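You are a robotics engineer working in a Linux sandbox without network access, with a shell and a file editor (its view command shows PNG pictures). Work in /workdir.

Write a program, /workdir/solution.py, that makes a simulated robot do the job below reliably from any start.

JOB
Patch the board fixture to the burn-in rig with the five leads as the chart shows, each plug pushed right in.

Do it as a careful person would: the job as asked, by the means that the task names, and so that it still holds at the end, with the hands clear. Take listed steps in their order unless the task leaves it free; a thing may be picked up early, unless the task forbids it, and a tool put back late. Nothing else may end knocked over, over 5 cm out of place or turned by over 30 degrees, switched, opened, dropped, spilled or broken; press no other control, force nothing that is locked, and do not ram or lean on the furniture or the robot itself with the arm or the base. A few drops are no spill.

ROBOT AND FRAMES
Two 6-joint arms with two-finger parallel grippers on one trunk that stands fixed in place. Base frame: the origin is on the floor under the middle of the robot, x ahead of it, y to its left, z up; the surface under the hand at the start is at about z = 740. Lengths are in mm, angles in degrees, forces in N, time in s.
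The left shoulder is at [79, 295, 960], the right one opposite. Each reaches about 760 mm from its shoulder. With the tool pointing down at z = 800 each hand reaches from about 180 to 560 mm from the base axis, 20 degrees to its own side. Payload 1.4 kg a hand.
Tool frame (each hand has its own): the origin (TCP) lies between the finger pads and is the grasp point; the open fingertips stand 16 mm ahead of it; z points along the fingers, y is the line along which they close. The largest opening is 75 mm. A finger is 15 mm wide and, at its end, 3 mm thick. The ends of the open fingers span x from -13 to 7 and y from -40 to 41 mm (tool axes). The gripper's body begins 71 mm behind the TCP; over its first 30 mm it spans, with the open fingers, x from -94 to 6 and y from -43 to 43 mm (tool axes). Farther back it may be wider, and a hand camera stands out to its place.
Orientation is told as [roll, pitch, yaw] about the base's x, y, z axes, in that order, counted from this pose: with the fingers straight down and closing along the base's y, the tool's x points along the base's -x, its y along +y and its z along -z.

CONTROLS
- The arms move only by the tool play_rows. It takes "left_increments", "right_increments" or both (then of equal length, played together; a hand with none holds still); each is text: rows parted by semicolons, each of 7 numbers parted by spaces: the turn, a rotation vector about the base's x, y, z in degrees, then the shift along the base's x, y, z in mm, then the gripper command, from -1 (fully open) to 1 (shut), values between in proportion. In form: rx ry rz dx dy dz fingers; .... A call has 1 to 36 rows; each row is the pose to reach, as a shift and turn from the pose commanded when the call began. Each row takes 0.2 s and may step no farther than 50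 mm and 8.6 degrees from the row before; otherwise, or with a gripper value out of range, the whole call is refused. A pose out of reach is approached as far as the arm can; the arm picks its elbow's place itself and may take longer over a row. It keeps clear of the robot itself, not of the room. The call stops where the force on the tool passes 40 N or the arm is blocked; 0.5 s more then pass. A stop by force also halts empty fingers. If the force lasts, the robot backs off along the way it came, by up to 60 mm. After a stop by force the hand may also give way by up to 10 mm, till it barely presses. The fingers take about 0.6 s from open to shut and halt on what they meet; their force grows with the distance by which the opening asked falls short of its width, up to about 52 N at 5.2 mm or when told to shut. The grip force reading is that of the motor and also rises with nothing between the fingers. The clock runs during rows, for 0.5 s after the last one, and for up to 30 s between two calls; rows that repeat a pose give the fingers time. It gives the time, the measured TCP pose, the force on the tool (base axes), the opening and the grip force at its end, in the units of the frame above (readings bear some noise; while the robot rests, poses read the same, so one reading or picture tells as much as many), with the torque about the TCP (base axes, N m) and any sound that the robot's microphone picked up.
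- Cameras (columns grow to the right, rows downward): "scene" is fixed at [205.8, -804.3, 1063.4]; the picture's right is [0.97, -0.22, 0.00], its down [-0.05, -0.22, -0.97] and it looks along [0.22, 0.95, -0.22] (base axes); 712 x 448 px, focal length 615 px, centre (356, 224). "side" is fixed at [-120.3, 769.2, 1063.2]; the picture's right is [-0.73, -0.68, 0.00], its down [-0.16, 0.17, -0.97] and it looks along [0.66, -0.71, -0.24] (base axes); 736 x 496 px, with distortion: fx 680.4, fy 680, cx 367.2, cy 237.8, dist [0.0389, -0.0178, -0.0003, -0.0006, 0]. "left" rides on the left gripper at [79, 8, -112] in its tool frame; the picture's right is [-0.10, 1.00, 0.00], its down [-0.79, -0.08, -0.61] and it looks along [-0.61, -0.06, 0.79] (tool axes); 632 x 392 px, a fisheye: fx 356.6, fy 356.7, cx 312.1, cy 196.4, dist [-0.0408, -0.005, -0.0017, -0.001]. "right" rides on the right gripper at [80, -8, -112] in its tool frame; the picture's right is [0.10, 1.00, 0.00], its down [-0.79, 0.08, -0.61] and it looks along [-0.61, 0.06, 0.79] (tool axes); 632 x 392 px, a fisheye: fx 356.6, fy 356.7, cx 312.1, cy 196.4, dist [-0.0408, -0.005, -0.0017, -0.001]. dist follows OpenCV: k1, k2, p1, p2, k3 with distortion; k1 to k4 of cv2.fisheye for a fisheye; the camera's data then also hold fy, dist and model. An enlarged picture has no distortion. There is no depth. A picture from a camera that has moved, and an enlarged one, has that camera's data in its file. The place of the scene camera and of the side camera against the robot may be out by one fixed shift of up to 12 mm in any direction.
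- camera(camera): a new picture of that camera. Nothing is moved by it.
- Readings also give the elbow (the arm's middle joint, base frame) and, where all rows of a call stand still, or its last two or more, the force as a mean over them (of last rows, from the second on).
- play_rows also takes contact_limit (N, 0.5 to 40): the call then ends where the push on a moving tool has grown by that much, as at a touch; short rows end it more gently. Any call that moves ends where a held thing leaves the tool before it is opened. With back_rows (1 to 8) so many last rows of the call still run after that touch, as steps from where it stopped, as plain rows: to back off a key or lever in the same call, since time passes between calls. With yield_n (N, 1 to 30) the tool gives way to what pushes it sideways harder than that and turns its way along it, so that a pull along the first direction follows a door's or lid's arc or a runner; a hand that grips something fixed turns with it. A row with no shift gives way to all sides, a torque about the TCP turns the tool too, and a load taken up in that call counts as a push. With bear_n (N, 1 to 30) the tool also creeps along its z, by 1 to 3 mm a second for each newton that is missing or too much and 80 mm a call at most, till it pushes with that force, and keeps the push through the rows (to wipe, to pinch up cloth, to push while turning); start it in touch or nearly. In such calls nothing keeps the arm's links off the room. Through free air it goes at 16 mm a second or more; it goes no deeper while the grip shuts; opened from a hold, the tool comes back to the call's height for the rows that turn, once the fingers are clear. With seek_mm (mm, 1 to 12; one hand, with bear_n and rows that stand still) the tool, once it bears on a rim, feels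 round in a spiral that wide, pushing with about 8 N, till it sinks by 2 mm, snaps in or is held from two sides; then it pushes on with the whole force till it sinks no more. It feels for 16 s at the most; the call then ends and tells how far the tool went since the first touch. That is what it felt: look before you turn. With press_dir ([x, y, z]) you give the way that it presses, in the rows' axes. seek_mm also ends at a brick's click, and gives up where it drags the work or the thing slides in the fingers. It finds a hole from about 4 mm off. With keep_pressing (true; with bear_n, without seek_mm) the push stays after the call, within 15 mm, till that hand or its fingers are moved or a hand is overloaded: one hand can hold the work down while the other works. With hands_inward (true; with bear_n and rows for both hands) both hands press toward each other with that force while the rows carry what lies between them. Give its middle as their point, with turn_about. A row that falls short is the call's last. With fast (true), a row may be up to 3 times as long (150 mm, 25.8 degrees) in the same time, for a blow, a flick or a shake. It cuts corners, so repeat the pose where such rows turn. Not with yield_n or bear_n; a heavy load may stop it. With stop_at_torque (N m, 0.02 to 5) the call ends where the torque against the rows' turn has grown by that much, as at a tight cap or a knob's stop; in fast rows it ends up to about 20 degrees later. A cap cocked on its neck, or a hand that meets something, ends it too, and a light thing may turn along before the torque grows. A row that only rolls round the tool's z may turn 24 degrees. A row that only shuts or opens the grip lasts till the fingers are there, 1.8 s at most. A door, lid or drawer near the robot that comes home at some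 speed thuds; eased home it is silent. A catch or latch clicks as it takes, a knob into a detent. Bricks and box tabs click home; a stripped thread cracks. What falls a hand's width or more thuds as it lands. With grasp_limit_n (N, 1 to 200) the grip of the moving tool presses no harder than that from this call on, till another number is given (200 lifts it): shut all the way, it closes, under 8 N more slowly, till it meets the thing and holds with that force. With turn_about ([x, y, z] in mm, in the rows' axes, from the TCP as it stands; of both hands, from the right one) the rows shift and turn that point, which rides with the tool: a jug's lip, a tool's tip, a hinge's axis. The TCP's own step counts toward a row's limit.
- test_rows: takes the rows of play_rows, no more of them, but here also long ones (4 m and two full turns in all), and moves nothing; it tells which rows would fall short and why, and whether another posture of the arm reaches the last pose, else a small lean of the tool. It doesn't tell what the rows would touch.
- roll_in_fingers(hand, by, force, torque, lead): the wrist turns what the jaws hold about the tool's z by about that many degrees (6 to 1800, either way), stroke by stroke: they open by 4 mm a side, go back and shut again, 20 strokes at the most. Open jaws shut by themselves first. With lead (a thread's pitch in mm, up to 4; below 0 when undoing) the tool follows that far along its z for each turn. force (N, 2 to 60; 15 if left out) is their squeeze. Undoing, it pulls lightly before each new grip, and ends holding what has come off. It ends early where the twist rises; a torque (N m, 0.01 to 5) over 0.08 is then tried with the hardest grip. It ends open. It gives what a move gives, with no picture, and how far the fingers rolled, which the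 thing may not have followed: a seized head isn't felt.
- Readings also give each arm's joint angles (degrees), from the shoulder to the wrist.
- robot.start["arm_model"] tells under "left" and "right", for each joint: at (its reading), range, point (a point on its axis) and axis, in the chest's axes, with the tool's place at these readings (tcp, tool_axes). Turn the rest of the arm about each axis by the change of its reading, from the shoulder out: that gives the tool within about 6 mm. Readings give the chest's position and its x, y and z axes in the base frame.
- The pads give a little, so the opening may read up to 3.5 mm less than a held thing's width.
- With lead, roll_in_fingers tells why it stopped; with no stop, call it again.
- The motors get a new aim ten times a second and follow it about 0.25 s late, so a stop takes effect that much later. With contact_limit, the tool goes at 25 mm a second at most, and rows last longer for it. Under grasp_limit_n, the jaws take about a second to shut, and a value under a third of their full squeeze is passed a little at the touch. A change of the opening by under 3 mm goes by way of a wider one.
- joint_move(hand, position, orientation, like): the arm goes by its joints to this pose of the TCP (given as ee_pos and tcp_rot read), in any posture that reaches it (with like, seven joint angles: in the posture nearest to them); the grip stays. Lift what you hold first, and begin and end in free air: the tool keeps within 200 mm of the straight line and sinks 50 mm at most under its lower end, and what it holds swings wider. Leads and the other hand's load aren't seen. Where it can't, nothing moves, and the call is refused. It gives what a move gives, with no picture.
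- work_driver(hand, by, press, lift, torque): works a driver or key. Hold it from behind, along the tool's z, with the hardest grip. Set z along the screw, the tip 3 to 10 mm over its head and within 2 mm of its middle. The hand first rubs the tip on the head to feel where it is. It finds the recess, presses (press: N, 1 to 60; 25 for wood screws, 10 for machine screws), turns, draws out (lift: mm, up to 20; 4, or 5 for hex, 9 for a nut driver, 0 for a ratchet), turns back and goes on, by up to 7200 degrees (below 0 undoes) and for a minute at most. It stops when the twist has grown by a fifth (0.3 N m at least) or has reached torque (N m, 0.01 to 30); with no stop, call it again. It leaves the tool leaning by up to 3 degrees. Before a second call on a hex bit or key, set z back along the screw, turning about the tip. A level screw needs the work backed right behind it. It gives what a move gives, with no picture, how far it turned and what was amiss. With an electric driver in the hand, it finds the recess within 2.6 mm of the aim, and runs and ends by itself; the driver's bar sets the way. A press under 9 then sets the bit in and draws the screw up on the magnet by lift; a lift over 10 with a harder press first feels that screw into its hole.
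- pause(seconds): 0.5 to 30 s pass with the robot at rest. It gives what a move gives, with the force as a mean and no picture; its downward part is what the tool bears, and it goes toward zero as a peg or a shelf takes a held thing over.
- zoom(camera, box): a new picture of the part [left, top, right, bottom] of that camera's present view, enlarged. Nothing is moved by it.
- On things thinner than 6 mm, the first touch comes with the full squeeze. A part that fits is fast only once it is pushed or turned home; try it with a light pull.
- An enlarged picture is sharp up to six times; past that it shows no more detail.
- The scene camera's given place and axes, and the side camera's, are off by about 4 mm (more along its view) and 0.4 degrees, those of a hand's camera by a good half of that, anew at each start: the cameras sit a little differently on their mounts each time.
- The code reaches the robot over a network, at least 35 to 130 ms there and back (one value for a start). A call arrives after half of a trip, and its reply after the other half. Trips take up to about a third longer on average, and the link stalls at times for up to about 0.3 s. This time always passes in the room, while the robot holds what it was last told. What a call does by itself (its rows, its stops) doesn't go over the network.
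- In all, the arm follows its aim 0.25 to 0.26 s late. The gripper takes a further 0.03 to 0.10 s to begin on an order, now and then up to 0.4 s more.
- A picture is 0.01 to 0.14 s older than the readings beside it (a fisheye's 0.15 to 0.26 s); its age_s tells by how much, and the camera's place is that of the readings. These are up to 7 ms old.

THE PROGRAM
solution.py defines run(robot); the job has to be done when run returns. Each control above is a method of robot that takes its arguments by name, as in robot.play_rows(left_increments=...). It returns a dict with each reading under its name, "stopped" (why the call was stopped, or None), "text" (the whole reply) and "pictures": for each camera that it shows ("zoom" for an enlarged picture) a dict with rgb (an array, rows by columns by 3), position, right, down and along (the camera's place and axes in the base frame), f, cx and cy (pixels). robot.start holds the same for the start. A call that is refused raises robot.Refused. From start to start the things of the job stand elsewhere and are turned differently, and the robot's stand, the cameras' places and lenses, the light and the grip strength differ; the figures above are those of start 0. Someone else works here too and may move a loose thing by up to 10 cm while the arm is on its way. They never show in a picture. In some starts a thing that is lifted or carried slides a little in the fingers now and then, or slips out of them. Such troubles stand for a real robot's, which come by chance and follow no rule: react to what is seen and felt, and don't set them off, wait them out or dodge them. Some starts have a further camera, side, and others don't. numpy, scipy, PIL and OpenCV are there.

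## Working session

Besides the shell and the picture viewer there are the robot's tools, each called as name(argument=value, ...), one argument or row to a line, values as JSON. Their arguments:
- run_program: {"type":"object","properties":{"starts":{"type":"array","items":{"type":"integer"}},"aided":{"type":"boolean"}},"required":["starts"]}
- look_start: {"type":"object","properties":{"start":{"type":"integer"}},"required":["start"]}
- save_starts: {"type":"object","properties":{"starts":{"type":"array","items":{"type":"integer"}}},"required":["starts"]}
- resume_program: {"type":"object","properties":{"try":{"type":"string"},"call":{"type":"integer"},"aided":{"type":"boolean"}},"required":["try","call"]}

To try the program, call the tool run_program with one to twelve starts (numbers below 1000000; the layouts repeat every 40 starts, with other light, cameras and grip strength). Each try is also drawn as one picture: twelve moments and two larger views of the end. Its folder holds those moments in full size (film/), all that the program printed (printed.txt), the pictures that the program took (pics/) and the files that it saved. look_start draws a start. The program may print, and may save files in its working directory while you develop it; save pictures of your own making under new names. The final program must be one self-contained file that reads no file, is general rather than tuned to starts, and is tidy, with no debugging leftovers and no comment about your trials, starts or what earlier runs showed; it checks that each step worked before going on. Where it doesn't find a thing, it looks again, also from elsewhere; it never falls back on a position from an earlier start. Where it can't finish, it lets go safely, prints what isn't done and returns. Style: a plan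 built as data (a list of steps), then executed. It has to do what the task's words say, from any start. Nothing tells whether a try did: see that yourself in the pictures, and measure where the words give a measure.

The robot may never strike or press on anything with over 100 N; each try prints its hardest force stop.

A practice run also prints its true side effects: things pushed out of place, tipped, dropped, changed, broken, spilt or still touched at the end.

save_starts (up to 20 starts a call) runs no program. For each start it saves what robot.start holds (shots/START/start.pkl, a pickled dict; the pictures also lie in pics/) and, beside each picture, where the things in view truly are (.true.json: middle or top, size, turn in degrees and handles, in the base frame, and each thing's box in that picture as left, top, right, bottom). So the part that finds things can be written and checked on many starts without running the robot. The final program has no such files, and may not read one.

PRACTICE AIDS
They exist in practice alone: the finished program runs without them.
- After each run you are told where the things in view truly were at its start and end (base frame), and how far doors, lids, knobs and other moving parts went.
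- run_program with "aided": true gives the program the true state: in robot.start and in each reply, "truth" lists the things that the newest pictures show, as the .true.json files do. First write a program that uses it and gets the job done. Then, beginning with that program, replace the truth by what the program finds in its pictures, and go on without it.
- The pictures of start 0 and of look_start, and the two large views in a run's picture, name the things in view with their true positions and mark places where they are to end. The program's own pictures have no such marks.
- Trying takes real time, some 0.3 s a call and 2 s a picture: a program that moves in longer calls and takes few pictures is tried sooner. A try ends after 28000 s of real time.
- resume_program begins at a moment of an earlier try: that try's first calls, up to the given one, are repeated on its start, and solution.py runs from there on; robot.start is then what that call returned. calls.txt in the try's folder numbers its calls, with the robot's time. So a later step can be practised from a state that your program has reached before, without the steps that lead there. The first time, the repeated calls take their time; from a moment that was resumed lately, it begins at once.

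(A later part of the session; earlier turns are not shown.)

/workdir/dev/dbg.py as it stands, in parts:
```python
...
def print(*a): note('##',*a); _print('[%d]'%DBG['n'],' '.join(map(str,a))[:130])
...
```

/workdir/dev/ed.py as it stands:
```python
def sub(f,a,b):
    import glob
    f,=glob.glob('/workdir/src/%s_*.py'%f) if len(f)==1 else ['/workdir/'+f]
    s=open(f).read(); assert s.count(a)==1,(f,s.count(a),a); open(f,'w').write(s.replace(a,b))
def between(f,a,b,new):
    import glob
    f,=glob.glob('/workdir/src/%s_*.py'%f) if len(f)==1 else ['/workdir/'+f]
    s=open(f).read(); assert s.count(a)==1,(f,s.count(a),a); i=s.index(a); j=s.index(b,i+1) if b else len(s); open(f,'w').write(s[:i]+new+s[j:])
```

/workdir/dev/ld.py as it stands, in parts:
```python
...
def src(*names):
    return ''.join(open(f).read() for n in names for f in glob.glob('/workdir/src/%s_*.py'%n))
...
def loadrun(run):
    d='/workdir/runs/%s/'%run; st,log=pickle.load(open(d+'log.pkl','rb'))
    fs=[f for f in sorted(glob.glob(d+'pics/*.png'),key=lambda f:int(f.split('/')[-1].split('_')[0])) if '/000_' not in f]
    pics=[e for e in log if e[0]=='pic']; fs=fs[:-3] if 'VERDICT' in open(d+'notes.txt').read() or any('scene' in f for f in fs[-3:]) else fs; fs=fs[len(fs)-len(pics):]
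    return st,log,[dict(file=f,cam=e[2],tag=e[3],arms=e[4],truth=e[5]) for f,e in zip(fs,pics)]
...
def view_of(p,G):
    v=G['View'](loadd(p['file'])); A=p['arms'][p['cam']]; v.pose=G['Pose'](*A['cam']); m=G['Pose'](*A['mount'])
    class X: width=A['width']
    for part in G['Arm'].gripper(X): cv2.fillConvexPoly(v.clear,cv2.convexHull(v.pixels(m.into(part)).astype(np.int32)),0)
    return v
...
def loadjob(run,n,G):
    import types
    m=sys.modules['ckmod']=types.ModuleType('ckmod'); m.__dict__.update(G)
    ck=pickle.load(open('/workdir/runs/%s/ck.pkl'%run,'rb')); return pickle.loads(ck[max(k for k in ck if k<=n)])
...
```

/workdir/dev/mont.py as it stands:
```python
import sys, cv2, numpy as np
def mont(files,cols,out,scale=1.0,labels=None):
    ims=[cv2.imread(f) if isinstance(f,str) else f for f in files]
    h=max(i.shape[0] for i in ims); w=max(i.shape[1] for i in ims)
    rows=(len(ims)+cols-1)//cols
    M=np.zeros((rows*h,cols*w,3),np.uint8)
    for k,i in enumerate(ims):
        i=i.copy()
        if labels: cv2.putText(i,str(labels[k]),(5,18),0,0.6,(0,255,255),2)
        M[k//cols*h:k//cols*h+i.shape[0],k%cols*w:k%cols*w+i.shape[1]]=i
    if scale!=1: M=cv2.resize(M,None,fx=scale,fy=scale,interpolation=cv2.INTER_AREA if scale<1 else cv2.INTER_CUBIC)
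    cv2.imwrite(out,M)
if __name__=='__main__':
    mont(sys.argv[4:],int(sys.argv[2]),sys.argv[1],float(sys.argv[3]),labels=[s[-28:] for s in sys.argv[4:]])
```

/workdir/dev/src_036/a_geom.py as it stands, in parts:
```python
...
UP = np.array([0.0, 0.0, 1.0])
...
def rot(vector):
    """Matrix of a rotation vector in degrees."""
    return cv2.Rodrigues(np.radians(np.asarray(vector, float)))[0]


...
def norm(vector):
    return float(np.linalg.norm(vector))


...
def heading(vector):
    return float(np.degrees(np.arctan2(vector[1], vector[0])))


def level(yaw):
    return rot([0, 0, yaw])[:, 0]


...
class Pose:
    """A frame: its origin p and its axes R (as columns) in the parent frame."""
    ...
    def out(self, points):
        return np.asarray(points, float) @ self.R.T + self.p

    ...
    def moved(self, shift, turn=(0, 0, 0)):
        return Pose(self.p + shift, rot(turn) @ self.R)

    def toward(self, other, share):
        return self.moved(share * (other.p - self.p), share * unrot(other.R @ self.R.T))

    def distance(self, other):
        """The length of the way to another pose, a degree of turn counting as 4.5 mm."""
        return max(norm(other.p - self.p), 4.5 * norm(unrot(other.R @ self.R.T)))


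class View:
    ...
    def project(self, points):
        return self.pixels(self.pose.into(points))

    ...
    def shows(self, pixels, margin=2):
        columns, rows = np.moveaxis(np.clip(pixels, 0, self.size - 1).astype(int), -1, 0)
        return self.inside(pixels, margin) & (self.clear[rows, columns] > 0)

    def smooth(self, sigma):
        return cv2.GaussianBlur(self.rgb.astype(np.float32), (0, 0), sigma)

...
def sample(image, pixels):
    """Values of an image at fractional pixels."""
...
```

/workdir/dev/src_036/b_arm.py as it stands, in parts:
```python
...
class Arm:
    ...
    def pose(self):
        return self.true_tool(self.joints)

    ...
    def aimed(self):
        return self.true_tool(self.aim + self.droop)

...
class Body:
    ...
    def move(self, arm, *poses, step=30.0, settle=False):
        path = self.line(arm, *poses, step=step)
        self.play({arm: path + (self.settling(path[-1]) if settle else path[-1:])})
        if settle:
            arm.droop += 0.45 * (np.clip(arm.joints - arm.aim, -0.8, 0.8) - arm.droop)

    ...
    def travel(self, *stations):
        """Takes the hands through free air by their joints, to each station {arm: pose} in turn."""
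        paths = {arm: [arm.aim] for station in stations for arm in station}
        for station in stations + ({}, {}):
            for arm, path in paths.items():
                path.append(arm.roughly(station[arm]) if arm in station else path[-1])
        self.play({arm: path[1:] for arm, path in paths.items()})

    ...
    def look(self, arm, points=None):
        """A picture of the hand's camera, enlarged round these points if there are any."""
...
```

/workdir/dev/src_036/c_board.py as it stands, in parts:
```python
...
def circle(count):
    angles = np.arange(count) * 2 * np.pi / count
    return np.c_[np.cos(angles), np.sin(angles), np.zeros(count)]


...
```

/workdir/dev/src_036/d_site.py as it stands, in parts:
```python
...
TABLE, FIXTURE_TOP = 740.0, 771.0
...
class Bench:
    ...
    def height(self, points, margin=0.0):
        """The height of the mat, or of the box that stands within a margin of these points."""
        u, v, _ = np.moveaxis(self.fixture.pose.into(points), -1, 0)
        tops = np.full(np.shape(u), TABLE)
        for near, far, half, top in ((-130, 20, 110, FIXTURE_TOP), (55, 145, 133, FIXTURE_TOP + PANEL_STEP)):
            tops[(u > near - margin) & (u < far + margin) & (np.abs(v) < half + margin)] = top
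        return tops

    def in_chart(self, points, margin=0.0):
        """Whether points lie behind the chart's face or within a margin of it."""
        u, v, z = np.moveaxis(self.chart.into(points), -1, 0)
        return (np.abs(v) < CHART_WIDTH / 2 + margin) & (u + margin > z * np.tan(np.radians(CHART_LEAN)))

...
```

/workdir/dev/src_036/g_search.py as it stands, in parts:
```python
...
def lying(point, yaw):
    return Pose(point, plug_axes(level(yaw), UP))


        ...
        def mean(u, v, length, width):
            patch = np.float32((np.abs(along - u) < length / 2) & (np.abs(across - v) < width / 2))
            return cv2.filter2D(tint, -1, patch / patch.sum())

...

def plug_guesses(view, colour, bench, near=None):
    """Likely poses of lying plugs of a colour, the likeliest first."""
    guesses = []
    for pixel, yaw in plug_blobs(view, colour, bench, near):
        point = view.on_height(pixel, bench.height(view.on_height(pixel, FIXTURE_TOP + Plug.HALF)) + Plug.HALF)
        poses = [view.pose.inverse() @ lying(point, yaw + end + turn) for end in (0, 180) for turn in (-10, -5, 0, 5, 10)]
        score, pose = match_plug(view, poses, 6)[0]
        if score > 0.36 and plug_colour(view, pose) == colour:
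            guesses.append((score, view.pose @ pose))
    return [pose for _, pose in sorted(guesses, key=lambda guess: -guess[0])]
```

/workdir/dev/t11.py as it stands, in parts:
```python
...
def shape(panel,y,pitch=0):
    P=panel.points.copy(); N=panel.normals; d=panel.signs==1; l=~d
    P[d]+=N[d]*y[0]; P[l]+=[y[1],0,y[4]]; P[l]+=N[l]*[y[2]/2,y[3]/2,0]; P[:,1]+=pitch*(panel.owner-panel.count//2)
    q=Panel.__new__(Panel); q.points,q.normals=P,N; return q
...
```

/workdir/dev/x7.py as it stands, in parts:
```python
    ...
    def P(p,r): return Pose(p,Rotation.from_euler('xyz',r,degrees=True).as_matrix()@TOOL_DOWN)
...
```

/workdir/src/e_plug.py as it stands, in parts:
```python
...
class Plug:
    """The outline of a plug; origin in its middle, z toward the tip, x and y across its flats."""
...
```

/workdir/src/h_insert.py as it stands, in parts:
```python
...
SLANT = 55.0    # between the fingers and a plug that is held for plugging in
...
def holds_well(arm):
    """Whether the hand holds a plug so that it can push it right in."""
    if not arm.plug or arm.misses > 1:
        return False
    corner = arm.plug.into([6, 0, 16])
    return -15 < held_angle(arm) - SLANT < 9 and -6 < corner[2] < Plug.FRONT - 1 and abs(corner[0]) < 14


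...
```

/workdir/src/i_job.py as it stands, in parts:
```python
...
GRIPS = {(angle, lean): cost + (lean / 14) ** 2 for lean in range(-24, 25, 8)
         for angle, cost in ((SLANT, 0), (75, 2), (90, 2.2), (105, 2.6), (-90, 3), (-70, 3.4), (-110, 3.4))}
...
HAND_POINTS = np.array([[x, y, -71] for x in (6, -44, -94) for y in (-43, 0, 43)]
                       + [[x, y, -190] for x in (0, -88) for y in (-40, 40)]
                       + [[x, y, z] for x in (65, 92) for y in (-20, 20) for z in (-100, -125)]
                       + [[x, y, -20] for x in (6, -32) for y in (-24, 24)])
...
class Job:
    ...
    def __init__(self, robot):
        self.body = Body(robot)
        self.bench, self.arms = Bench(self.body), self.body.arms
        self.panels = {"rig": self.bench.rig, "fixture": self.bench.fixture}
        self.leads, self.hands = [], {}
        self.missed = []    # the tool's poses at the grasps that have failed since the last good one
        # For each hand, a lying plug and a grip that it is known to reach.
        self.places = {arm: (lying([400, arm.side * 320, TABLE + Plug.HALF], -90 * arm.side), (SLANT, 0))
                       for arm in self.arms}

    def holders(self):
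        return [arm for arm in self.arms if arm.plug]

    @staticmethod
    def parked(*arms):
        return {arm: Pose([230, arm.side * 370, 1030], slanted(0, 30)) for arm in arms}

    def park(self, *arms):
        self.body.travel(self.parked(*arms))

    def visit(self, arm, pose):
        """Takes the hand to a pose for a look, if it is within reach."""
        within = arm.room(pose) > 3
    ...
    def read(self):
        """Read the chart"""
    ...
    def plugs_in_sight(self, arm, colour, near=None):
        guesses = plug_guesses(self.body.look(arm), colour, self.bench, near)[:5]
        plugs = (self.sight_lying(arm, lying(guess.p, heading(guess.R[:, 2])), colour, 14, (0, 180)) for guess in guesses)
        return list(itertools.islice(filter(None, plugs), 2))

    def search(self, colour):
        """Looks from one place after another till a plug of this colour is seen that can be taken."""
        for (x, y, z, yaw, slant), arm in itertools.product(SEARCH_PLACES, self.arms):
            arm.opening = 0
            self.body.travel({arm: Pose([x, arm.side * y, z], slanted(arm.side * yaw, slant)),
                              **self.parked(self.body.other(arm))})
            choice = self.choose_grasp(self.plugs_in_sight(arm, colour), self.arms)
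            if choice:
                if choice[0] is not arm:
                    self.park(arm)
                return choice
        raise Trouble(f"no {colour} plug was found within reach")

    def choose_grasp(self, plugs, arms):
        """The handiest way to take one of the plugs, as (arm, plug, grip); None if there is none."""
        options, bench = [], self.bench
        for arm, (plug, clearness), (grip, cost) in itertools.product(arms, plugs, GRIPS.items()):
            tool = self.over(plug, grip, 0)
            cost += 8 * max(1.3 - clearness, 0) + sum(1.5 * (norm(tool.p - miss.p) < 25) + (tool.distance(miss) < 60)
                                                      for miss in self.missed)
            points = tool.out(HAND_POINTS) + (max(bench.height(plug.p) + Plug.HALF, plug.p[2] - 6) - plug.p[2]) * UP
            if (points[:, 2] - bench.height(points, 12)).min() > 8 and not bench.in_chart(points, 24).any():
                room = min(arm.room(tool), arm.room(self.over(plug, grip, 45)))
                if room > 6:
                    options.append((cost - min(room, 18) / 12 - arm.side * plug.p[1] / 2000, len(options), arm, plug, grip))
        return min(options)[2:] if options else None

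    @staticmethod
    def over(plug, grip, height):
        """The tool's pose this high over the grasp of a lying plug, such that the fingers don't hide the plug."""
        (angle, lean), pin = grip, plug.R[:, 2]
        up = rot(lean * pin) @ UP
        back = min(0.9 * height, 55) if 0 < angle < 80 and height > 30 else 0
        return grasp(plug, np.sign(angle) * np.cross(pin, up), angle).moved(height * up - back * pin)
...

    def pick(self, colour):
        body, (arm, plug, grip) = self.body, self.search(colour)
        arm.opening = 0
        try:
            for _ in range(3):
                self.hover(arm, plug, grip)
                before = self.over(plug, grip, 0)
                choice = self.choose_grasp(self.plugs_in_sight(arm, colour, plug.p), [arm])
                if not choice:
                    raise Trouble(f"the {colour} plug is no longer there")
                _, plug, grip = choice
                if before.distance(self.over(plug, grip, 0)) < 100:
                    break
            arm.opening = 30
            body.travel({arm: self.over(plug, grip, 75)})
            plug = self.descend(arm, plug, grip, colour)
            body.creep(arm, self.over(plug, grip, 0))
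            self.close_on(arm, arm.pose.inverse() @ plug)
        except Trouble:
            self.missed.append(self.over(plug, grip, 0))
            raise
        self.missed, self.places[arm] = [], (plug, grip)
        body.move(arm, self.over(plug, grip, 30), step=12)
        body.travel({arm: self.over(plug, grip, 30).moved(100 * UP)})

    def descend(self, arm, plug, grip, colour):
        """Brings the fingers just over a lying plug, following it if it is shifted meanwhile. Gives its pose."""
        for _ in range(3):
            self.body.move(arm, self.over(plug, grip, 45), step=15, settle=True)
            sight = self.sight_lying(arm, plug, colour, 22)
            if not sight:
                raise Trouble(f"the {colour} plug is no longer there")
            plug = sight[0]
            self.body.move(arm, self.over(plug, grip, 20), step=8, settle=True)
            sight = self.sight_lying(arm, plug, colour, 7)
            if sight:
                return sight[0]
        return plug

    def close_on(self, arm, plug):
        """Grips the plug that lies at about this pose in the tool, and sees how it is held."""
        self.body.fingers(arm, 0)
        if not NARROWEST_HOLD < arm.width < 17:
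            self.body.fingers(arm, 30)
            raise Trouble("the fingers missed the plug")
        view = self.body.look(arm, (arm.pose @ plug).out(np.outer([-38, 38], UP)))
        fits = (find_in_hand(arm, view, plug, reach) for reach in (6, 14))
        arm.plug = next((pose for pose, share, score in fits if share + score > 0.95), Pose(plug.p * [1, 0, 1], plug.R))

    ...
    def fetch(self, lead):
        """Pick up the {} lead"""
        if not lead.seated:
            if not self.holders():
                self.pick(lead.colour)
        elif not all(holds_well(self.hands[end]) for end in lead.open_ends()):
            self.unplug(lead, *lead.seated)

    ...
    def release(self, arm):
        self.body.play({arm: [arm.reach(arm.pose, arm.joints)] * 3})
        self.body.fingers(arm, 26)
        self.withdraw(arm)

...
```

```bash
cd /workdir; cat dev/ld.py dev/v2.py; ls runs | tail -12; for r in runs/036*; do echo $r; grep -E "grasp|##" $r/notes.txt | awk '{print}' | cut -c1-110 | awk 'NR<=40'; done | head -150
```

```text
import sys,glob,json,pickle,cv2,numpy as np
np.set_printoptions(precision=2,suppress=True,linewidth=200)
def src(*names):
    return ''.join(open(f).read() for n in names for f in glob.glob('/workdir/src/%s_*.py'%n))
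def loadd(f):
    d=json.load(open(f.replace('.png','.json'))); d['rgb']=cv2.imread(f)[...,::-1].copy(); return d
def loadrun(run):
    d='/workdir/runs/%s/'%run; st,log=pickle.load(open(d+'log.pkl','rb'))
    fs=[f for f in sorted(glob.glob(d+'pics/*.png'),key=lambda f:int(f.split('/')[-1].split('_')[0])) if '/000_' not in f]
    pics=[e for e in log if e[0]=='pic']; fs=fs[:-3] if 'VERDICT' in open(d+'notes.txt').read() or any('scene' in f for f in fs[-3:]) else fs; fs=fs[len(fs)-len(pics):]
    return st,log,[dict(file=f,cam=e[2],tag=e[3],arms=e[4],truth=e[5]) for f,e in zip(fs,pics)]
def draw(view,pix,ok=None,im=None):
    im=view.rgb[...,::-1].copy() if im is None else im
    for i,p in enumerate(pix):
        if np.abs(p).max()<5000: cv2.circle(im,tuple(int(v) for v in (p-.5)*16),12,(0,255,0) if ok is None or ok[i] else (0,0,255),-1,cv2.LINE_AA,4)
    return im
from mont import mont
def view_of(p,G):
    v=G['View'](loadd(p['file'])); A=p['arms'][p['cam']]; v.pose=G['Pose'](*A['cam']); m=G['Pose'](*A['mount'])
    class X: width=A['width']
    for part in G['Arm'].gripper(X): cv2.fillConvexPoly(v.clear,cv2.convexHull(v.pixels(m.into(part)).astype(np.int32)),0)
    return v
def panels_of(st,G):
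    P=G['Panel'](5,40.),G['Panel'](7,36.)
    for p,e in zip(P,st['extra']): p.pose=G['Pose'](*e)
    return P
def loadjob(run,n,G):
    import types
    m=sys.modules['ckmod']=types.ModuleType('ckmod'); m.__dict__.update(G)
    ck=pickle.load(open('/workdir/runs/%s/ck.pkl'%run,'rb')); return pickle.loads(ck[max(k for k in ck if k<=n)])
def picn(log,pics,n):
    return pics[[e[1] for e in log if e[0]=='pic'].index(n)]
from ld import *
run=sys.argv[1]; ns=[int(x) for x in sys.argv[2].split(',')] if ',' in sys.argv[2] else range(*[int(x) for x in sys.argv[2].split(':')]); cols=int(sys.argv[3]) if len(sys.argv)>3 else 4; h=int(sys.argv[4]) if len(sys.argv)>4 else 300
st,log,pics=loadrun(run); N=[e[1] for e in log if e[0]=='pic']
S=[(n,p) for n,p in zip(N,pics) if n in ns]; ims=[cv2.imread(p['file']) for n,p in S]
ims=[cv2.resize(i,None,fx=h/i.shape[0],fy=h/i.shape[0],interpolation=cv2.INTER_AREA) for i in ims]
rows=[]; row=[]
for (n,p),i in zip(S,ims):
    cv2.putText(i,'%d %s'%(n,p['tag']),(4,15),0,.5,(0,255,255),2)
    if sum(j.shape[1] for j in row)+i.shape[1]>cols*h: rows.append(np.hstack(row)); row=[]
    row.append(i)
rows.append(np.hstack(row)); w=max(r.shape[1] for r in rows)
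cv2.imwrite('../pics/m.png',np.vstack([np.pad(r,((0,0),(0,w-r.shape[1]),(0,0))) for r in rows]))
032_start14
033_start14
034_start14
035_start14
036_start0
036_start10
036_start14
036_start26
036_start3
036_start6
037_start3
038_start0
runs/036_start0
  47  grasp right [ 495.4 -117.7  744.3] (-90, 0)
  51  grasp right [ 498.6 -118.6  741. ] (-90, 0)
 136  grasp left [275.  251.5 737.4] (55.0, 0)
 140  grasp left [268.9 250.6 737. ] (55.0, -8)
 210  grasp left [362.5 252.4 737.9] (55.0, 0)
 214  grasp left [358.8 250.5 736.1] (55.0, 0)
 276  grasp left [538.  319.1 732.3] (55.0, 16)
 281  grasp left [490.3 330.5 721.3] (90, 0)
 285  grasp left [489.6 336.1 737.7] (90, 0)
 370  grasp left [ 292.2 -126.1  737.2] (90, 0)
 375  grasp left [ 298.8 -131.   742.4] (90, 0)
 394 ## Take the plugs of the red lead in both hands: the plug is not where it should be
 407 ## Take the plugs of the red lead in both hands: the plug is not where it should be
 439 ## Take the plugs of the red lead in both hands: the plug is not where it should be
 455 ## Take the plugs of the red lead in both hands: the plug is not where it should be
 459 ## Put down what is still held of the red lead: the left hand cannot reach [ 242. -245. 1098.]
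 461 ## Put down what is still held of the red lead: the left hand cannot reach [ 242. -245. 1098.]
 469  grasp left [378.5  98.6 763.3] (55.0, 0)
 472  grasp left [378.2  98.5 772.2] (55.0, 0)
 535 ## All leads are patched as the chart shows.
 535 ## VERDICT 10 seen; OK
runs/036_start10
  45  grasp right [ 485.4 -245.6  739.9] (55.0, 0)
  49  grasp right [ 478.5 -246.9  737.9] (55.0, 0)
 118  grasp left [308.3 286.9 739.7] (55.0, 0)
 122  grasp left [302.9 289.9 736.5] (55.0, 0)
 127 ## Pick up the yellow lead: the yellow plug is no longer there
 136  grasp left [339.9 255.2 738.8] (55.0, 0)
 140  grasp left [336.4 258.1 738. ] (55.0, 0)
 206  grasp left [505.1 300.5 738.2] (-90, 0)
 210  grasp left [499.8 304.9 741.3] (-90, 0)
 237 ## Take the plugs of the blue lead in both hands: stopped in row 19 (left hand): the force on the tool pa
 259 ## Take the plugs of the blue lead in both hands: the fingers missed the plug
 316  grasp left [531.9 247.1 739.9] (55.0, 8)
 320  grasp left [528.  249.1 732.5] (55.0, 8)
 325 ## Pick up the black lead: the black plug is no longer there
 334  grasp left [533.1 233.  740.3] (90, 0)
 338  grasp left [572.  242.4 739.2] (75, 8)
 423  grasp right [ 428.  -184.8  737. ] (-90, 0)
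 427  grasp right [ 425.6 -183.2  741.4] (-90, 0)
 507 ## All leads are patched as the chart shows.
 507 ## VERDICT 10 seen; OK
runs/036_start14
  44  grasp right [ 640.7 -217.7  735.1] (-70, -8)
  48  grasp right [ 633.  -218.6  743.7] (-70, -8)
 134  grasp left [325.7 196.2 741.7] (55.0, 0)
 138  grasp left [321.  198.8 740. ] (55.0, 0)
 202  grasp left [506.1 200.  737.4] (55.0, 0)
 206  grasp left [500.6 202.9 738.8] (55.0, 0)
 272  grasp left [555.5 262.7 743.4] (90, 0)
 276  grasp left [554.2 271.4 729.6] (90, 0)
 360  grasp right [ 465.  -246.   738.8] (55.0, 0)
 364  grasp right [ 459.7 -248.4  739. ] (55.0, 0)
 424 ## All leads are patched as the chart shows.
 424 ## VERDICT 10 seen; OK
runs/036_start26
  50  grasp left [397.4 -72.1 739.8] (90, 0)
  55  grasp left [404.6 -71.6 743.9] (90, -8)
 152  grasp left [336.7 311.4 741.5] (55.0, 0)
 156  grasp left [333.3 313.5 739. ] (55.0, 0)
 161 ## Pick up the yellow lead: the yellow plug is no longer there
 174  grasp left [376.4 289.6 743.9] (55.0, 16)
 178  grasp left [372.9 291.1 737.7] (55.0, 16)
 248  grasp left [469.2 329.2 740.6] (55.0, 16)
 252  grasp left [424.2 351.2 738.9] (55.0, 8)
 316  grasp left [574.2 303.3 738.6] (55.0, 8)
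 320  grasp left [614.1 309.8 734.4] (55.0, 16)
 386  grasp left [284.2 -45.4 734.1] (90, 0)
 391  grasp left [292.3 -46.3 745.6] (90, 0)
 471 ## All leads are patched as the chart shows.
 471 ## VERDICT 10 seen; OK
runs/036_start3
  43  grasp right [ 527.  -170.9  738.4] (90, 0)
  47  grasp right [ 525.5 -172.8  737.1] (55.0, -16)
  51  grasp right [ 522.8 -171.2  735.4] (55.0, -16)
  56 ## Pick up the white lead: the white plug is no longer there
  69  grasp right [ 565.7 -148.7  738.3] (90, -8)
  73  grasp right [ 563.2 -150.9  738.6] (90, -8)
 163  grasp left [370.5 328.8 740.3] (55.0, 8)
 167  grasp left [366.  327.7 736.8] (55.0, 0)
 215 ## Plug the yellow lead into the rig: the plug did not go in
 242 ## Plug the yellow lead into the rig: the plug did not go in
 314  grasp left [460.9 251.4 743.8] (55.0, -8)
 317  grasp left [460.7 253.5 729.3] (75, 0)
 321 ## Pick up the blue lead: left hand out of reach, approached as far as the arm can
 329  grasp left [460.8 251.4 745.1] (55.0, -16)
 333  grasp left [449.3 270.  745.8] (-90, 0)
 337  grasp left [449.2 270.8 745.1] (55.0, 0)
 341  grasp left [450.7 269.3 741.5] (-90, 0)
 408 ## Plug the blue lead into the rig: the plug did not go in
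 435 ## Plug the blue lead into the rig: the plug did not go in
 505  grasp left [680.3 290.1 745.3] (75, 16)
 509  grasp left [677.5 295.1 738.6] (55.0, 16)
 573  grasp right [ 432.9 -179.3  738. ] (55.0, 0)
 577  grasp right [ 428.9 -178.8  737.6] (55.0, 0)
 639 ## All leads are patched as the chart shows.
 639 ## VERDICT 10 seen; OK
runs/036_start6
  48  grasp right [ 364.  -284.5  740.8] (55.0, 0)
  52  grasp right [ 357.3 -283.8  737.4] (55.0, 0)
 119  grasp left [585.3 140.7 735.8] (-70, 0)
 123  grasp left [583.7 139.  740.9] (-70, 0)
 213 ## Plug the black lead into the fixture: the plug did not go in
 228 ## Plug the black lead into the fixture: the plug did not go in
 303  grasp left [457.6 236.7 733.4] (55.0, 0)
 307  grasp left [450.4 234.4 739.1] (55.0, 0)
 371  grasp left [348.4 232.2 734.1] (75, 0)
 375  grasp left [345.5 230.3 742.2] (75, 0)
 461  grasp right [ 528.1 -238.   738.8] (55.0, 0)
 465  grasp right [ 520.2 -240.   735.7] (55.0, 0)
 527 ## All leads are patched as the chart shows.
 527 ## VERDICT 10 seen; OK
```

```bash
cd /workdir/dev; python - <<'E'
from ld import *
for r in ('036_start0','036_start10','036_start14','036_start26'):
    st,log,pics=loadrun(r); N=[e[1] for e in log if e[0]=='pic']
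    print(r,[n for n,p in zip(N,pics) if p['tag']=='search'])
E
python v2.py 036_start0 45,49,368,372 4 392
```

```text
036_start0 [40, 44, 49, 134, 138, 204, 206, 208, 212, 274, 278, 283, 366, 368, 373, 468, 471]
036_start10 [38, 43, 47, 117, 120, 134, 138, 204, 208, 314, 318, 332, 336, 419, 421, 425]
036_start14 [38, 42, 46, 132, 136, 200, 204, 270, 274, 357, 359, 362]
036_start26 [43, 48, 53, 146, 148, 150, 154, 168, 170, 172, 176, 243, 245, 247, 250, 314, 318, 382, 384, 389]
```

View /workdir/pics/m.png

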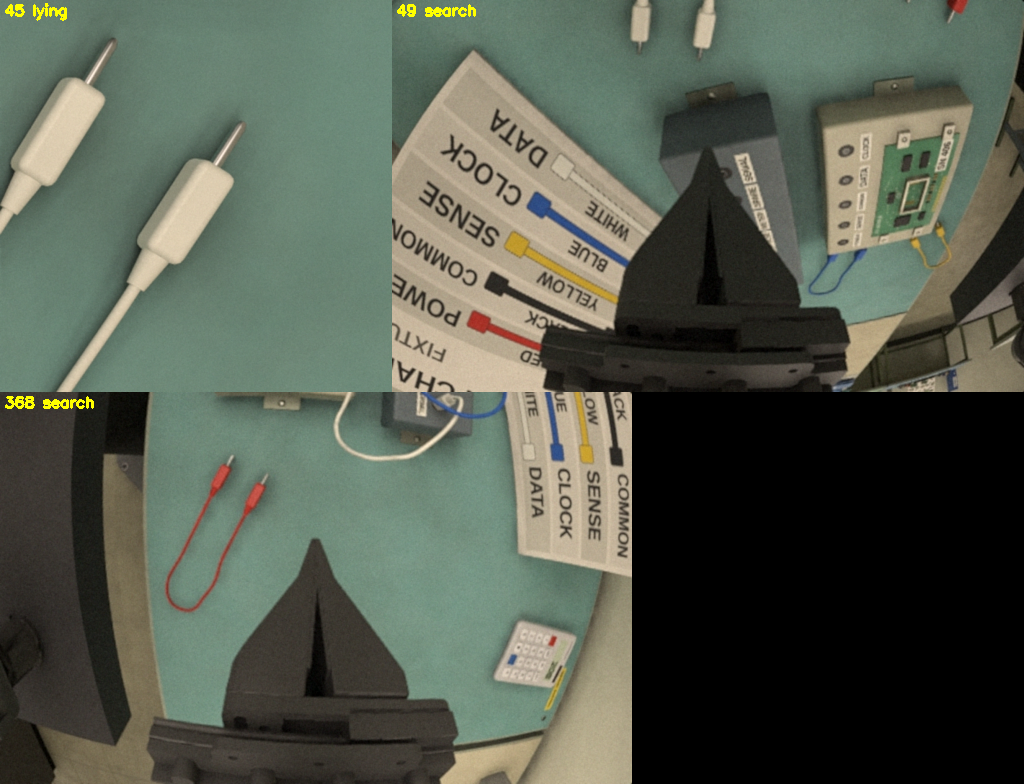

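```bash
cd /workdir/dev; cp -r ../src src_038; python - <<'E'
from ed import *
sub('g','''def plug_guesses(''','''def clutter(views, points):
    """The share of the mat round each point that the views don't show to be bare."""
    spots = points[:, None] * [1, 1, 0] + TABLE * UP + np.vstack([r * circle(r) for r in range(8, 44, 4)])
    shares = np.full(spots.shape[:2], 0.2)
    for view in views:
        edges = np.hypot(*np.gradient(np.log(view.smooth(1.2) + 20), axis=(0, 1))).max(-1)
        pixels = view.project(spots)
        shares = np.where(view.shows(pixels), sample(edges, pixels) > 0.03, shares)
    return shares.mean(1)


def plug_guesses(''')
sub('i','''        self.missed = []    # the tool''','''        self.views = []     # the wide views of the table since the last search began
        self.missed = []    # the tool''')
sub('i','''        guesses = plug_guesses(self.body.look(arm), colour, self.bench, near)[:5]
''','''        self.views.append(self.body.look(arm))
        guesses = plug_guesses(self.views[-1], colour, self.bench, near)[:5]
''')
sub('i','''that can be taken."""
        for (x''','''that can be taken."""
        self.views = []
        for (x''')
between('i','''    def choose_grasp(''','''    @staticmethod
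    def over(''','''    def choose_grasp(self, plugs, arms):
        """The handiest way to take one of the plugs, as (arm, plug, grip); None if there is none."""
        options = []
        for arm, (plug, clearness), (grip, cost) in itertools.product(arms, plugs, GRIPS.items()):
            tool, room = self.over(plug, grip, 0), self.room_at(arm, plug, grip)
            cost += 8 * max(1.3 - clearness, 0) + sum(1.5 * (norm(tool.p - miss.p) < 25) + (tool.distance(miss) < 60)
                                                      for miss in self.missed)
            if room > 6:
                options.append((cost - min(room, 18) / 12 - arm.side * plug.p[1] / 2000, len(options), arm, plug, grip))
        return min(options)[2:] if options else None

    def room_at(self, arm, plug, grip):
        """The room that the joints have left at a grasp; 0 if the hand would touch the boxes or the chart."""
        tool, bench = self.over(plug, grip, 0), self.bench
        points = tool.out(HAND_POINTS) + (max(bench.height(plug.p) + Plug.HALF, plug.p[2] - 6) - plug.p[2]) * UP
        if (points[:, 2] - bench.height(points, 12)).min() < 8 or bench.in_chart(points, 24).any():
            return 0
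        return min(arm.room(tool), arm.room(self.over(plug, grip, 45)))

''')
sub('i','''    def pick(self, colour):
        body''','''    def pick(self, colour):
        """Finds a plug of this colour, grips it and lifts it a little. Gives the arm."""
        body''')
sub('i','''        body.move(arm, self.over(plug, grip, 30), step=12)
        body.travel({arm: self.over(plug, grip, 30).moved(100 * UP)})
''','''        body.move(arm, self.over(plug, grip, 30), step=12)
        return arm

    def handier_place(self, arm, plug, grip):
        """A bare spot to which the hand can tow its plug, and where a hand can take it with the right grip."""
        bench, yaw, start = self.bench, heading(plug.R[:, 2]), plug.p + (TABLE - self.bench.height(plug.p)) * UP
        places = [lying(start + distance * level(yaw + turn + way), yaw + turn) for turn, way, distance in TOWS]
        costs = np.abs(TOWS) @ [1 / 40, 1 / 60, 1 / 80] + 25 * clutter(self.views, np.array([p.p for p in places]))
        for place in (places[k] for k in np.argsort(costs) if costs[k] < 12):
            ends = place.out(np.outer([-40, 0, 40], UP))
            if place.p[0] < 240 or abs(place.p[1]) > 420 or bench.height(ends, 25).max() > TABLE:
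                continue
            sprung = [Pose(place.p, rot(turn * UP) @ place.R) for turn in (0, -25, 25)]
            if (all(self.room_at(arm, plug.toward(place, share), grip) > 6 for share in (1, 0.7, 0.35))
                    and any(all(self.room_at(taker, pose, (SLANT, 0)) > 10 for pose in sprung) for taker in self.arms)):
                return place
        return None

    def lay_handier(self, arm):
        """Lays a plug that could only be gripped askew so that it can be gripped well, if there is a way."""
        plug, grip = self.places[arm]
        place = self.handier_place(arm, plug, grip)
        if place:
            self.body.move(arm, self.over(place, grip, 30), self.over(place, grip, 4), step=12)
            self.release(arm)
''')
sub('i','''            if not self.holders():
                self.pick(lead.colour)
''','''            for last in (False, False, True):
                if not self.holders():
                    arm = self.pick(lead.colour)
                    if not (last or holds_well(arm)):
                        self.lay_handier(arm)
                    if arm.plug:
                        self.body.travel({arm: arm.aimed.moved(100 * UP)})
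''')
sub('i','''TAUT = ''','''# Ways to tow a lying plug: its turn, the way against its new heading, and the distance.
TOWS = list(itertools.product(range(-165, 166, 15), range(-60, 61, 30), (30, 70, 110)))
TAUT = ''')
E
cat > t_tow.py <<'E'
from ld import *
import re,time
G={}; exec(src(*'abcdefghij'),G); globals().update({k:v for k,v in G.items() if k[0]!='_'})
ims=[]
for run in sys.argv[1:]:
    st,log,pics=loadrun(run); N=[e[1] for e in log if e[0]=='pic']
    L=open('../runs/%s/notes.txt'%run).read().split('\n'); f0=0
    for l in L:
        if 'FETCH' in l: f0=int(l[:4])
        m=re.match(r' *(\d+) +grasp (\w+) \[.*\] \((.*), (.*)\)',l)
        if m: arm,grip=m[2],(float(m[3]),float(m[4]))
        m=re.match(r' *(\d+) +lying \d+ \[(.*?)\] (\S+)',l)
        if m: pl=lying(np.array(m[2].split(),float),float(m[3]))
        if ' held' in l and f0 and grip[0]!=55:
            n=int(l[:4]); j=loadjob(run,f0,G); j.views=[view_of(p,G) for k,p in zip(N,pics) if f0<k<n and p['tag']=='search']
            a=j.arms[arm=='right']; t=time.time(); P=j.handier_place(a,pl,grip)
            print(run,n,arm,grip,pl.p,'%.0f'%heading(pl.R[:,2]),'->',P and (P.p,round(heading(P.R[:,2])),clutter(j.views,P.p[None])),'%.1fs'%(time.time()-t))
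            v=max(j.views,key=lambda v:-np.abs(v.project(pl.p)-v.size/2).sum()-1000*(v.pose.p[2]<1000)); im=v.rgb[...,::-1].copy()
            for Q,c in ((pl,(255,0,255)),(P,(0,255,255))):
                if Q: cv2.arrowedLine(im,*[tuple(int(x) for x in v.project(Q.out(s*UP))) for s in (-26,26)],c,2)
            ims.append(cv2.resize(im,None,fx=.62,fy=.62,interpolation=cv2.INTER_AREA))
        if ' held' in l: f0=0
while len(ims)%4: ims.append(ims[0]*0)
cv2.imwrite('../pics/m.png',np.vstack([np.hstack(ims[i:i+4]) for i in range(0,len(ims),4)]))
E
python t_tow.py 036_start0 036_start3 036_start6 036_start10 036_start14 036_start26
```

```text
036_start0 59 right (-90.0, 0.0) [ 497.6 -118.5  741.7] 66 -> (array([ 388.95, -101.29,  741.7 ]), 111, array([0.])) 1.1s
036_start0 293 left (90.0, 0.0) [488.5 334.5 739.4] -114 -> (array([431.87, 293.36, 739.4 ]), -84, array([0.09])) 7.5s
036_start0 383 left (90.0, 0.0) [ 295.8 -129.7  747.7] 65 -> (array([255.65, -72.36, 747.7 ]), 125, array([0.])) 0.4s
036_start0 459 left (90.0, 0.0) [ 295.8 -129.7  747.7] 65 -> (array([ 278.59, -105.13,  747.7 ]), 125, array([0.2])) 1.1sTraceback (most recent call last):
  File "/workdir/dev/t_tow.py", line 18, in <module>
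    v=max(j.views,key=lambda v:-np.abs(v.project(pl.p)-v.size/2).sum()-1000*(v.pose.p[2]<1000)); im=v.rgb[...,::-1].copy()
ValueError: max() iterable argument is empty
```

View /workdir/pics/m.png

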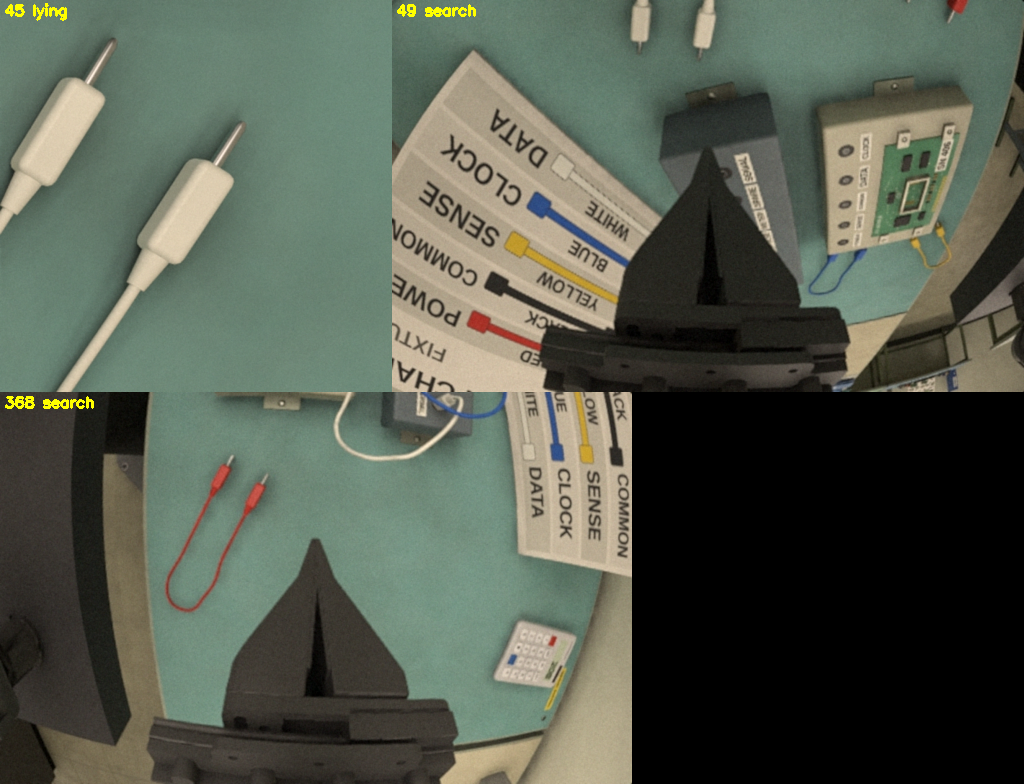

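```bash
cd /workdir/dev; sed -i "s/' held' in l/'  held' in l/g" t_tow.py; python t_tow.py 036_start0 036_start3 036_start6 036_start10 036_start14 036_start26
```

```text
036_start0 59 right (-90.0, 0.0) [ 497.6 -118.5  741.7] 66 -> (array([ 388.95, -101.29,  741.7 ]), 111, array([0.])) 0.6s
036_start0 293 left (90.0, 0.0) [488.5 334.5 739.4] -114 -> (array([431.87, 293.36, 739.4 ]), -84, array([0.09])) 4.2s
036_start0 383 left (90.0, 0.0) [ 295.8 -129.7  747.7] 65 -> (array([255.65, -72.36, 747.7 ]), 125, array([0.])) 0.4s
036_start3 81 right (90.0, -8.0) [ 562.5 -150.7  738.6] 120 -> None 6.7s
036_start3 349 left (-90.0, 0.0) [454.7 252.  747.3] 49 -> (array([393.19, 343.19, 747.3 ]), 94, array([0.])) 1.2s
036_start3 456 left (-90.0, 0.0) [454.7 252.  747.3] 49 -> (array([393.19, 343.19, 747.3 ]), 94, array([0.2])) 1.7sTraceback (most recent call last):
  File "/workdir/dev/t_tow.py", line 18, in <module>
    v=max(j.views,key=lambda v:-np.abs(v.project(pl.p)-v.size/2).sum()-1000*(v.pose.p[2]<1000)); im=v.rgb[...,::-1].copy()
ValueError: max() iterable argument is empty
```

View /workdir/pics/m.png

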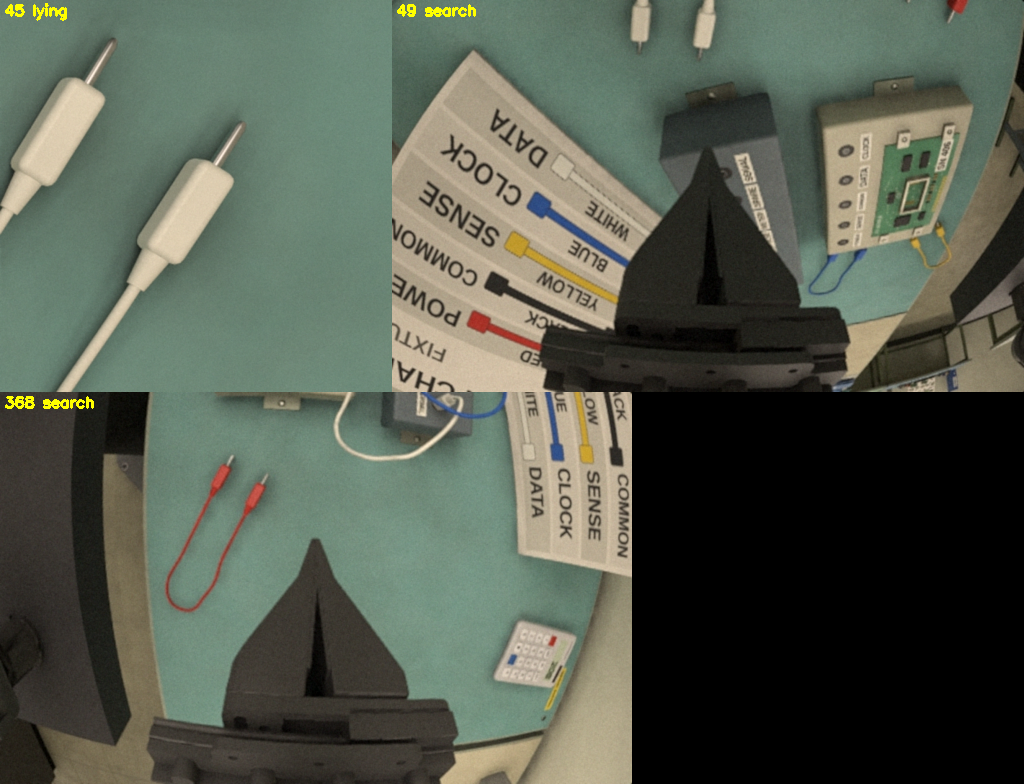

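```bash
cd /workdir/dev; sed -i "s/if '  held' in l and f0 and grip\[0\]!=55:/if '  held' in l and f0 and grip[0]!=55 and any(f0<k<int(l[:4]) and p['tag']=='search' for k,p in zip(N,pics)):/" t_tow.py; python -c "
from ed import *
sub('i','(30, 70, 110)','(30, 70, 110, 160)')"; python t_tow.py 036_start0 036_start3 036_start6 036_start10 036_start14 036_start26
```

```text
036_start0 59 right (-90.0, 0.0) [ 497.6 -118.5  741.7] 66 -> (array([ 388.95, -101.29,  741.7 ]), 111, array([0.])) 0.9s
036_start0 293 left (90.0, 0.0) [488.5 334.5 739.4] -114 -> (array([431.87, 293.36, 739.4 ]), -84, array([0.09])) 5.0s
036_start0 383 left (90.0, 0.0) [ 295.8 -129.7  747.7] 65 -> (array([255.65, -72.36, 747.7 ]), 125, array([0.])) 0.2s
036_start3 81 right (90.0, -8.0) [ 562.5 -150.7  738.6] 120 -> None 8.9s
036_start3 349 left (-90.0, 0.0) [454.7 252.  747.3] 49 -> (array([393.19, 343.19, 747.3 ]), 94, array([0.])) 1.4s
036_start6 131 left (-70.0, 0.0) [580.8 140.6 741.6] -57 -> None 6.9s
036_start6 383 left (75.0, 0.0) [344.  229.3 742.6] 168 -> (array([275.53, 243.85, 742.6 ]), 168, array([0.])) 0.2s
036_start10 218 left (-90.0, 0.0) [497.8 301.7 746.3] 8 -> (array([350.52, 239.18, 746.3 ]), -97, array([0.08])) 7.0s
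036_start10 346 left (75.0, 8.0) [571.6 240.6 737.9] -103 -> None 8.4s
036_start10 435 right (-90.0, 0.0) [ 423.8 -183.1  741.9] 56 -> (array([ 314.07, -175.43,  741.9 ]), 116, array([0.])) 1.7s
036_start14 56 right (-70.0, -8.0) [ 632.  -217.6  741.9] 57 -> None 10.1s
036_start14 284 left (90.0, 0.0) [552.2 268.  736.8] -109 -> None 11.4s
036_start26 63 left (90.0, -8.0) [401.  -72.  747.5] 66 -> (array([331.38, -79.32, 747.5 ]), 126, array([0.19])) 2.6s
036_start26 399 left (90.0, 0.0) [289.  -46.9 746.1] 69 -> (array([260.99, -36.15, 746.1 ]), 129, array([0.2])) 2.4s
```

View /workdir/pics/m.png

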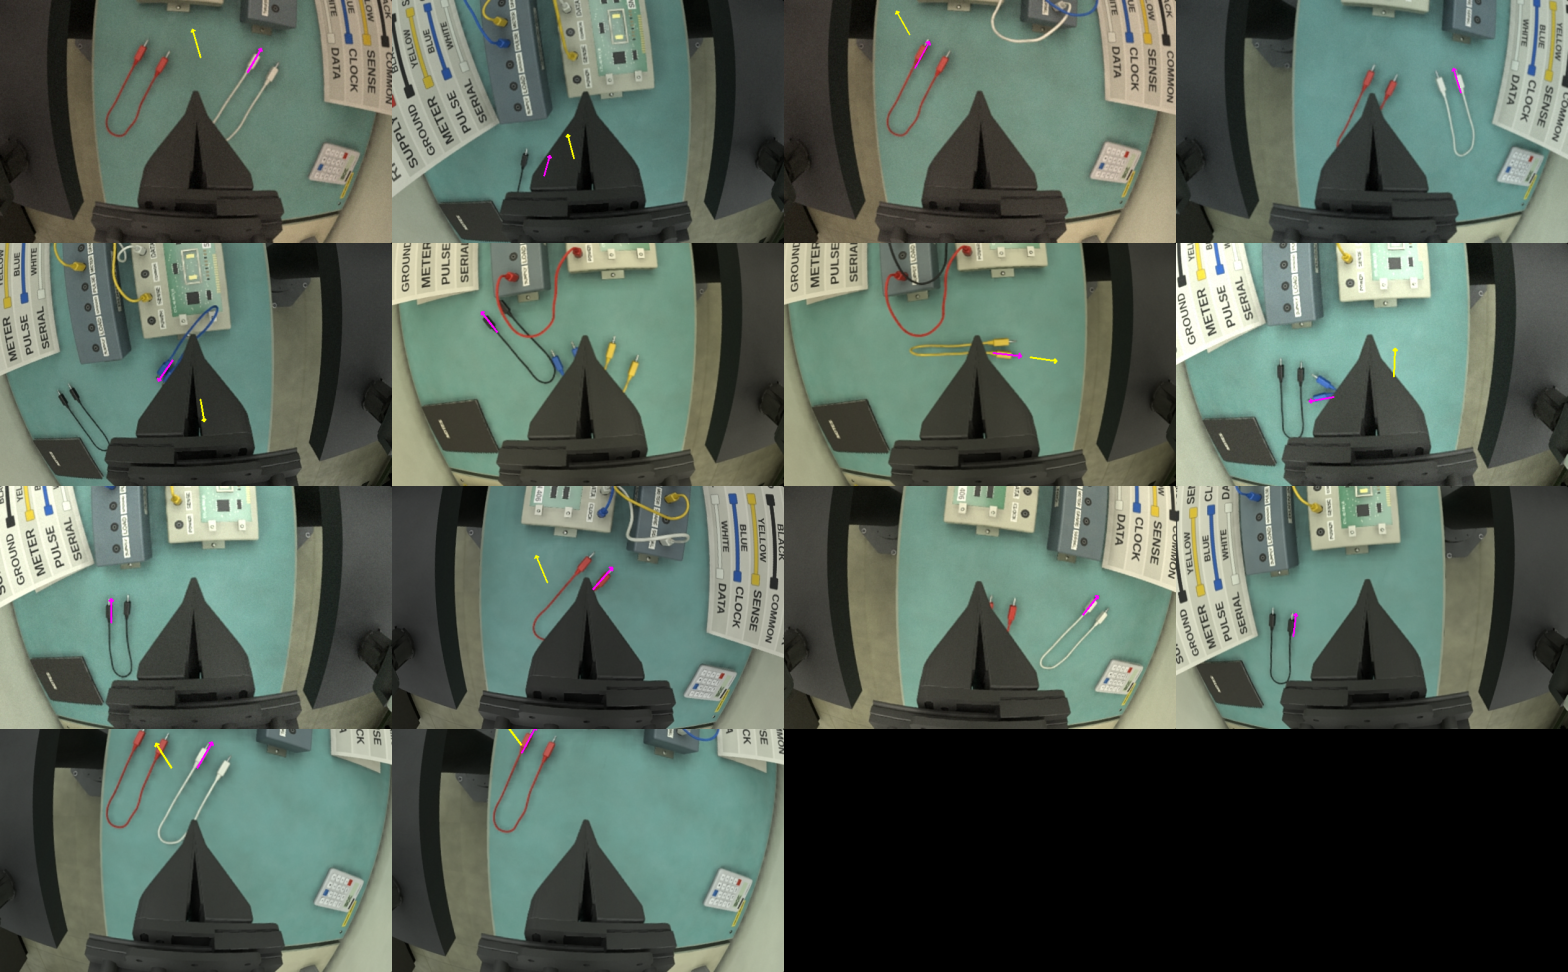

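```bash
cd /workdir/dev; cat > t_map.py <<'E'
from ld import *
G={}; exec(src(*'abcdefghij'),G); globals().update({k:v for k,v in G.items() if k[0]!='_'})
j=loadjob('036_start14',100,G); a=j.arms[0]; print(a.limits.T)
def rng(a,x,y,grip):
    ok=[h for h in range(-180,180,15) if min(a.room(j.over(lying([x,y,744],h),grip,z)) for z in (0,45))>10]
    s=[]; 
    for h in ok:
        if s and h-s[-1][1]==15: s[-1][1]=h
        else: s.append([h,h])
    return ','.join('%d:%d'%tuple(t) for t in s)
for grip in ((55,0),(90,0)):
  print(grip)
  for x in (260,340,420,500,580):
    print(x,' | '.join('%-20s'%rng(a,x,y,grip) for y in (400,300,200,100,0,-100,-200)))
E
python t_map.py
```

```text
[[-148.  -88.   20.  -88.    2. -118.]
 [ 173.  118.  175.   88.  178.  118.]]
(55, 0)
260 -180:-30,75:165      | -180:-60,60:165      | -180:-75,30:165      | -165:-105,15:75      | -165:-120,0:45       | -150:-135,0:30       | -135:-135,0:0       
340 -105:-30,75:135      | -120:-60,60:120      | -135:-75,30:105      | -135:-90,30:75       | -135:-105,15:45      | -135:-120,15:30      |                     
420 -90:-45,75:120       | -105:-60,60:105      | -120:-75,45:90       | -120:-90,30:60       | -120:-105,30:45      | -120:-120,15:15      |                     
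500 -75:-45,75:105       | -90:-60,60:90        | -105:-75,45:75       | -105:-90,45:60       | -105:-105,30:30      |                      |                     
580 -60:-60,75:75        | -75:-75,75:75        | -75:-75,60:60        | -90:-90,45:45        |                      |                      |                     
(90, 0)
260 -180:-45,90:165      | -180:-75,75:165      | -180:-90,45:165      | -180:-120,30:165     | -180:-135,15:165     | -180:-135,15:165     | 0:0                 
340 -180:-45,90:165      | -180:-75,75:165      | -180:-90,45:165      | -180:-105,30:165     | -180:-120,30:165     | -180:-135,15:90,165:165 |                     
420 -180:-60,90:165      | -180:-75,75:165      | -180:-90,60:165      | -180:-105,45:165     | -180:-120,30:165     |                      |                     
500 -180:-60,90:165      | -180:-75,75:165      | -180:-90,60:165      | -180:-105,45:135     | -105:-105            |                      |                     
580 -60:-60,90:90        | -90:-75,75:90        | -90:-90,60:60        |                      |                      |                      |                     
```

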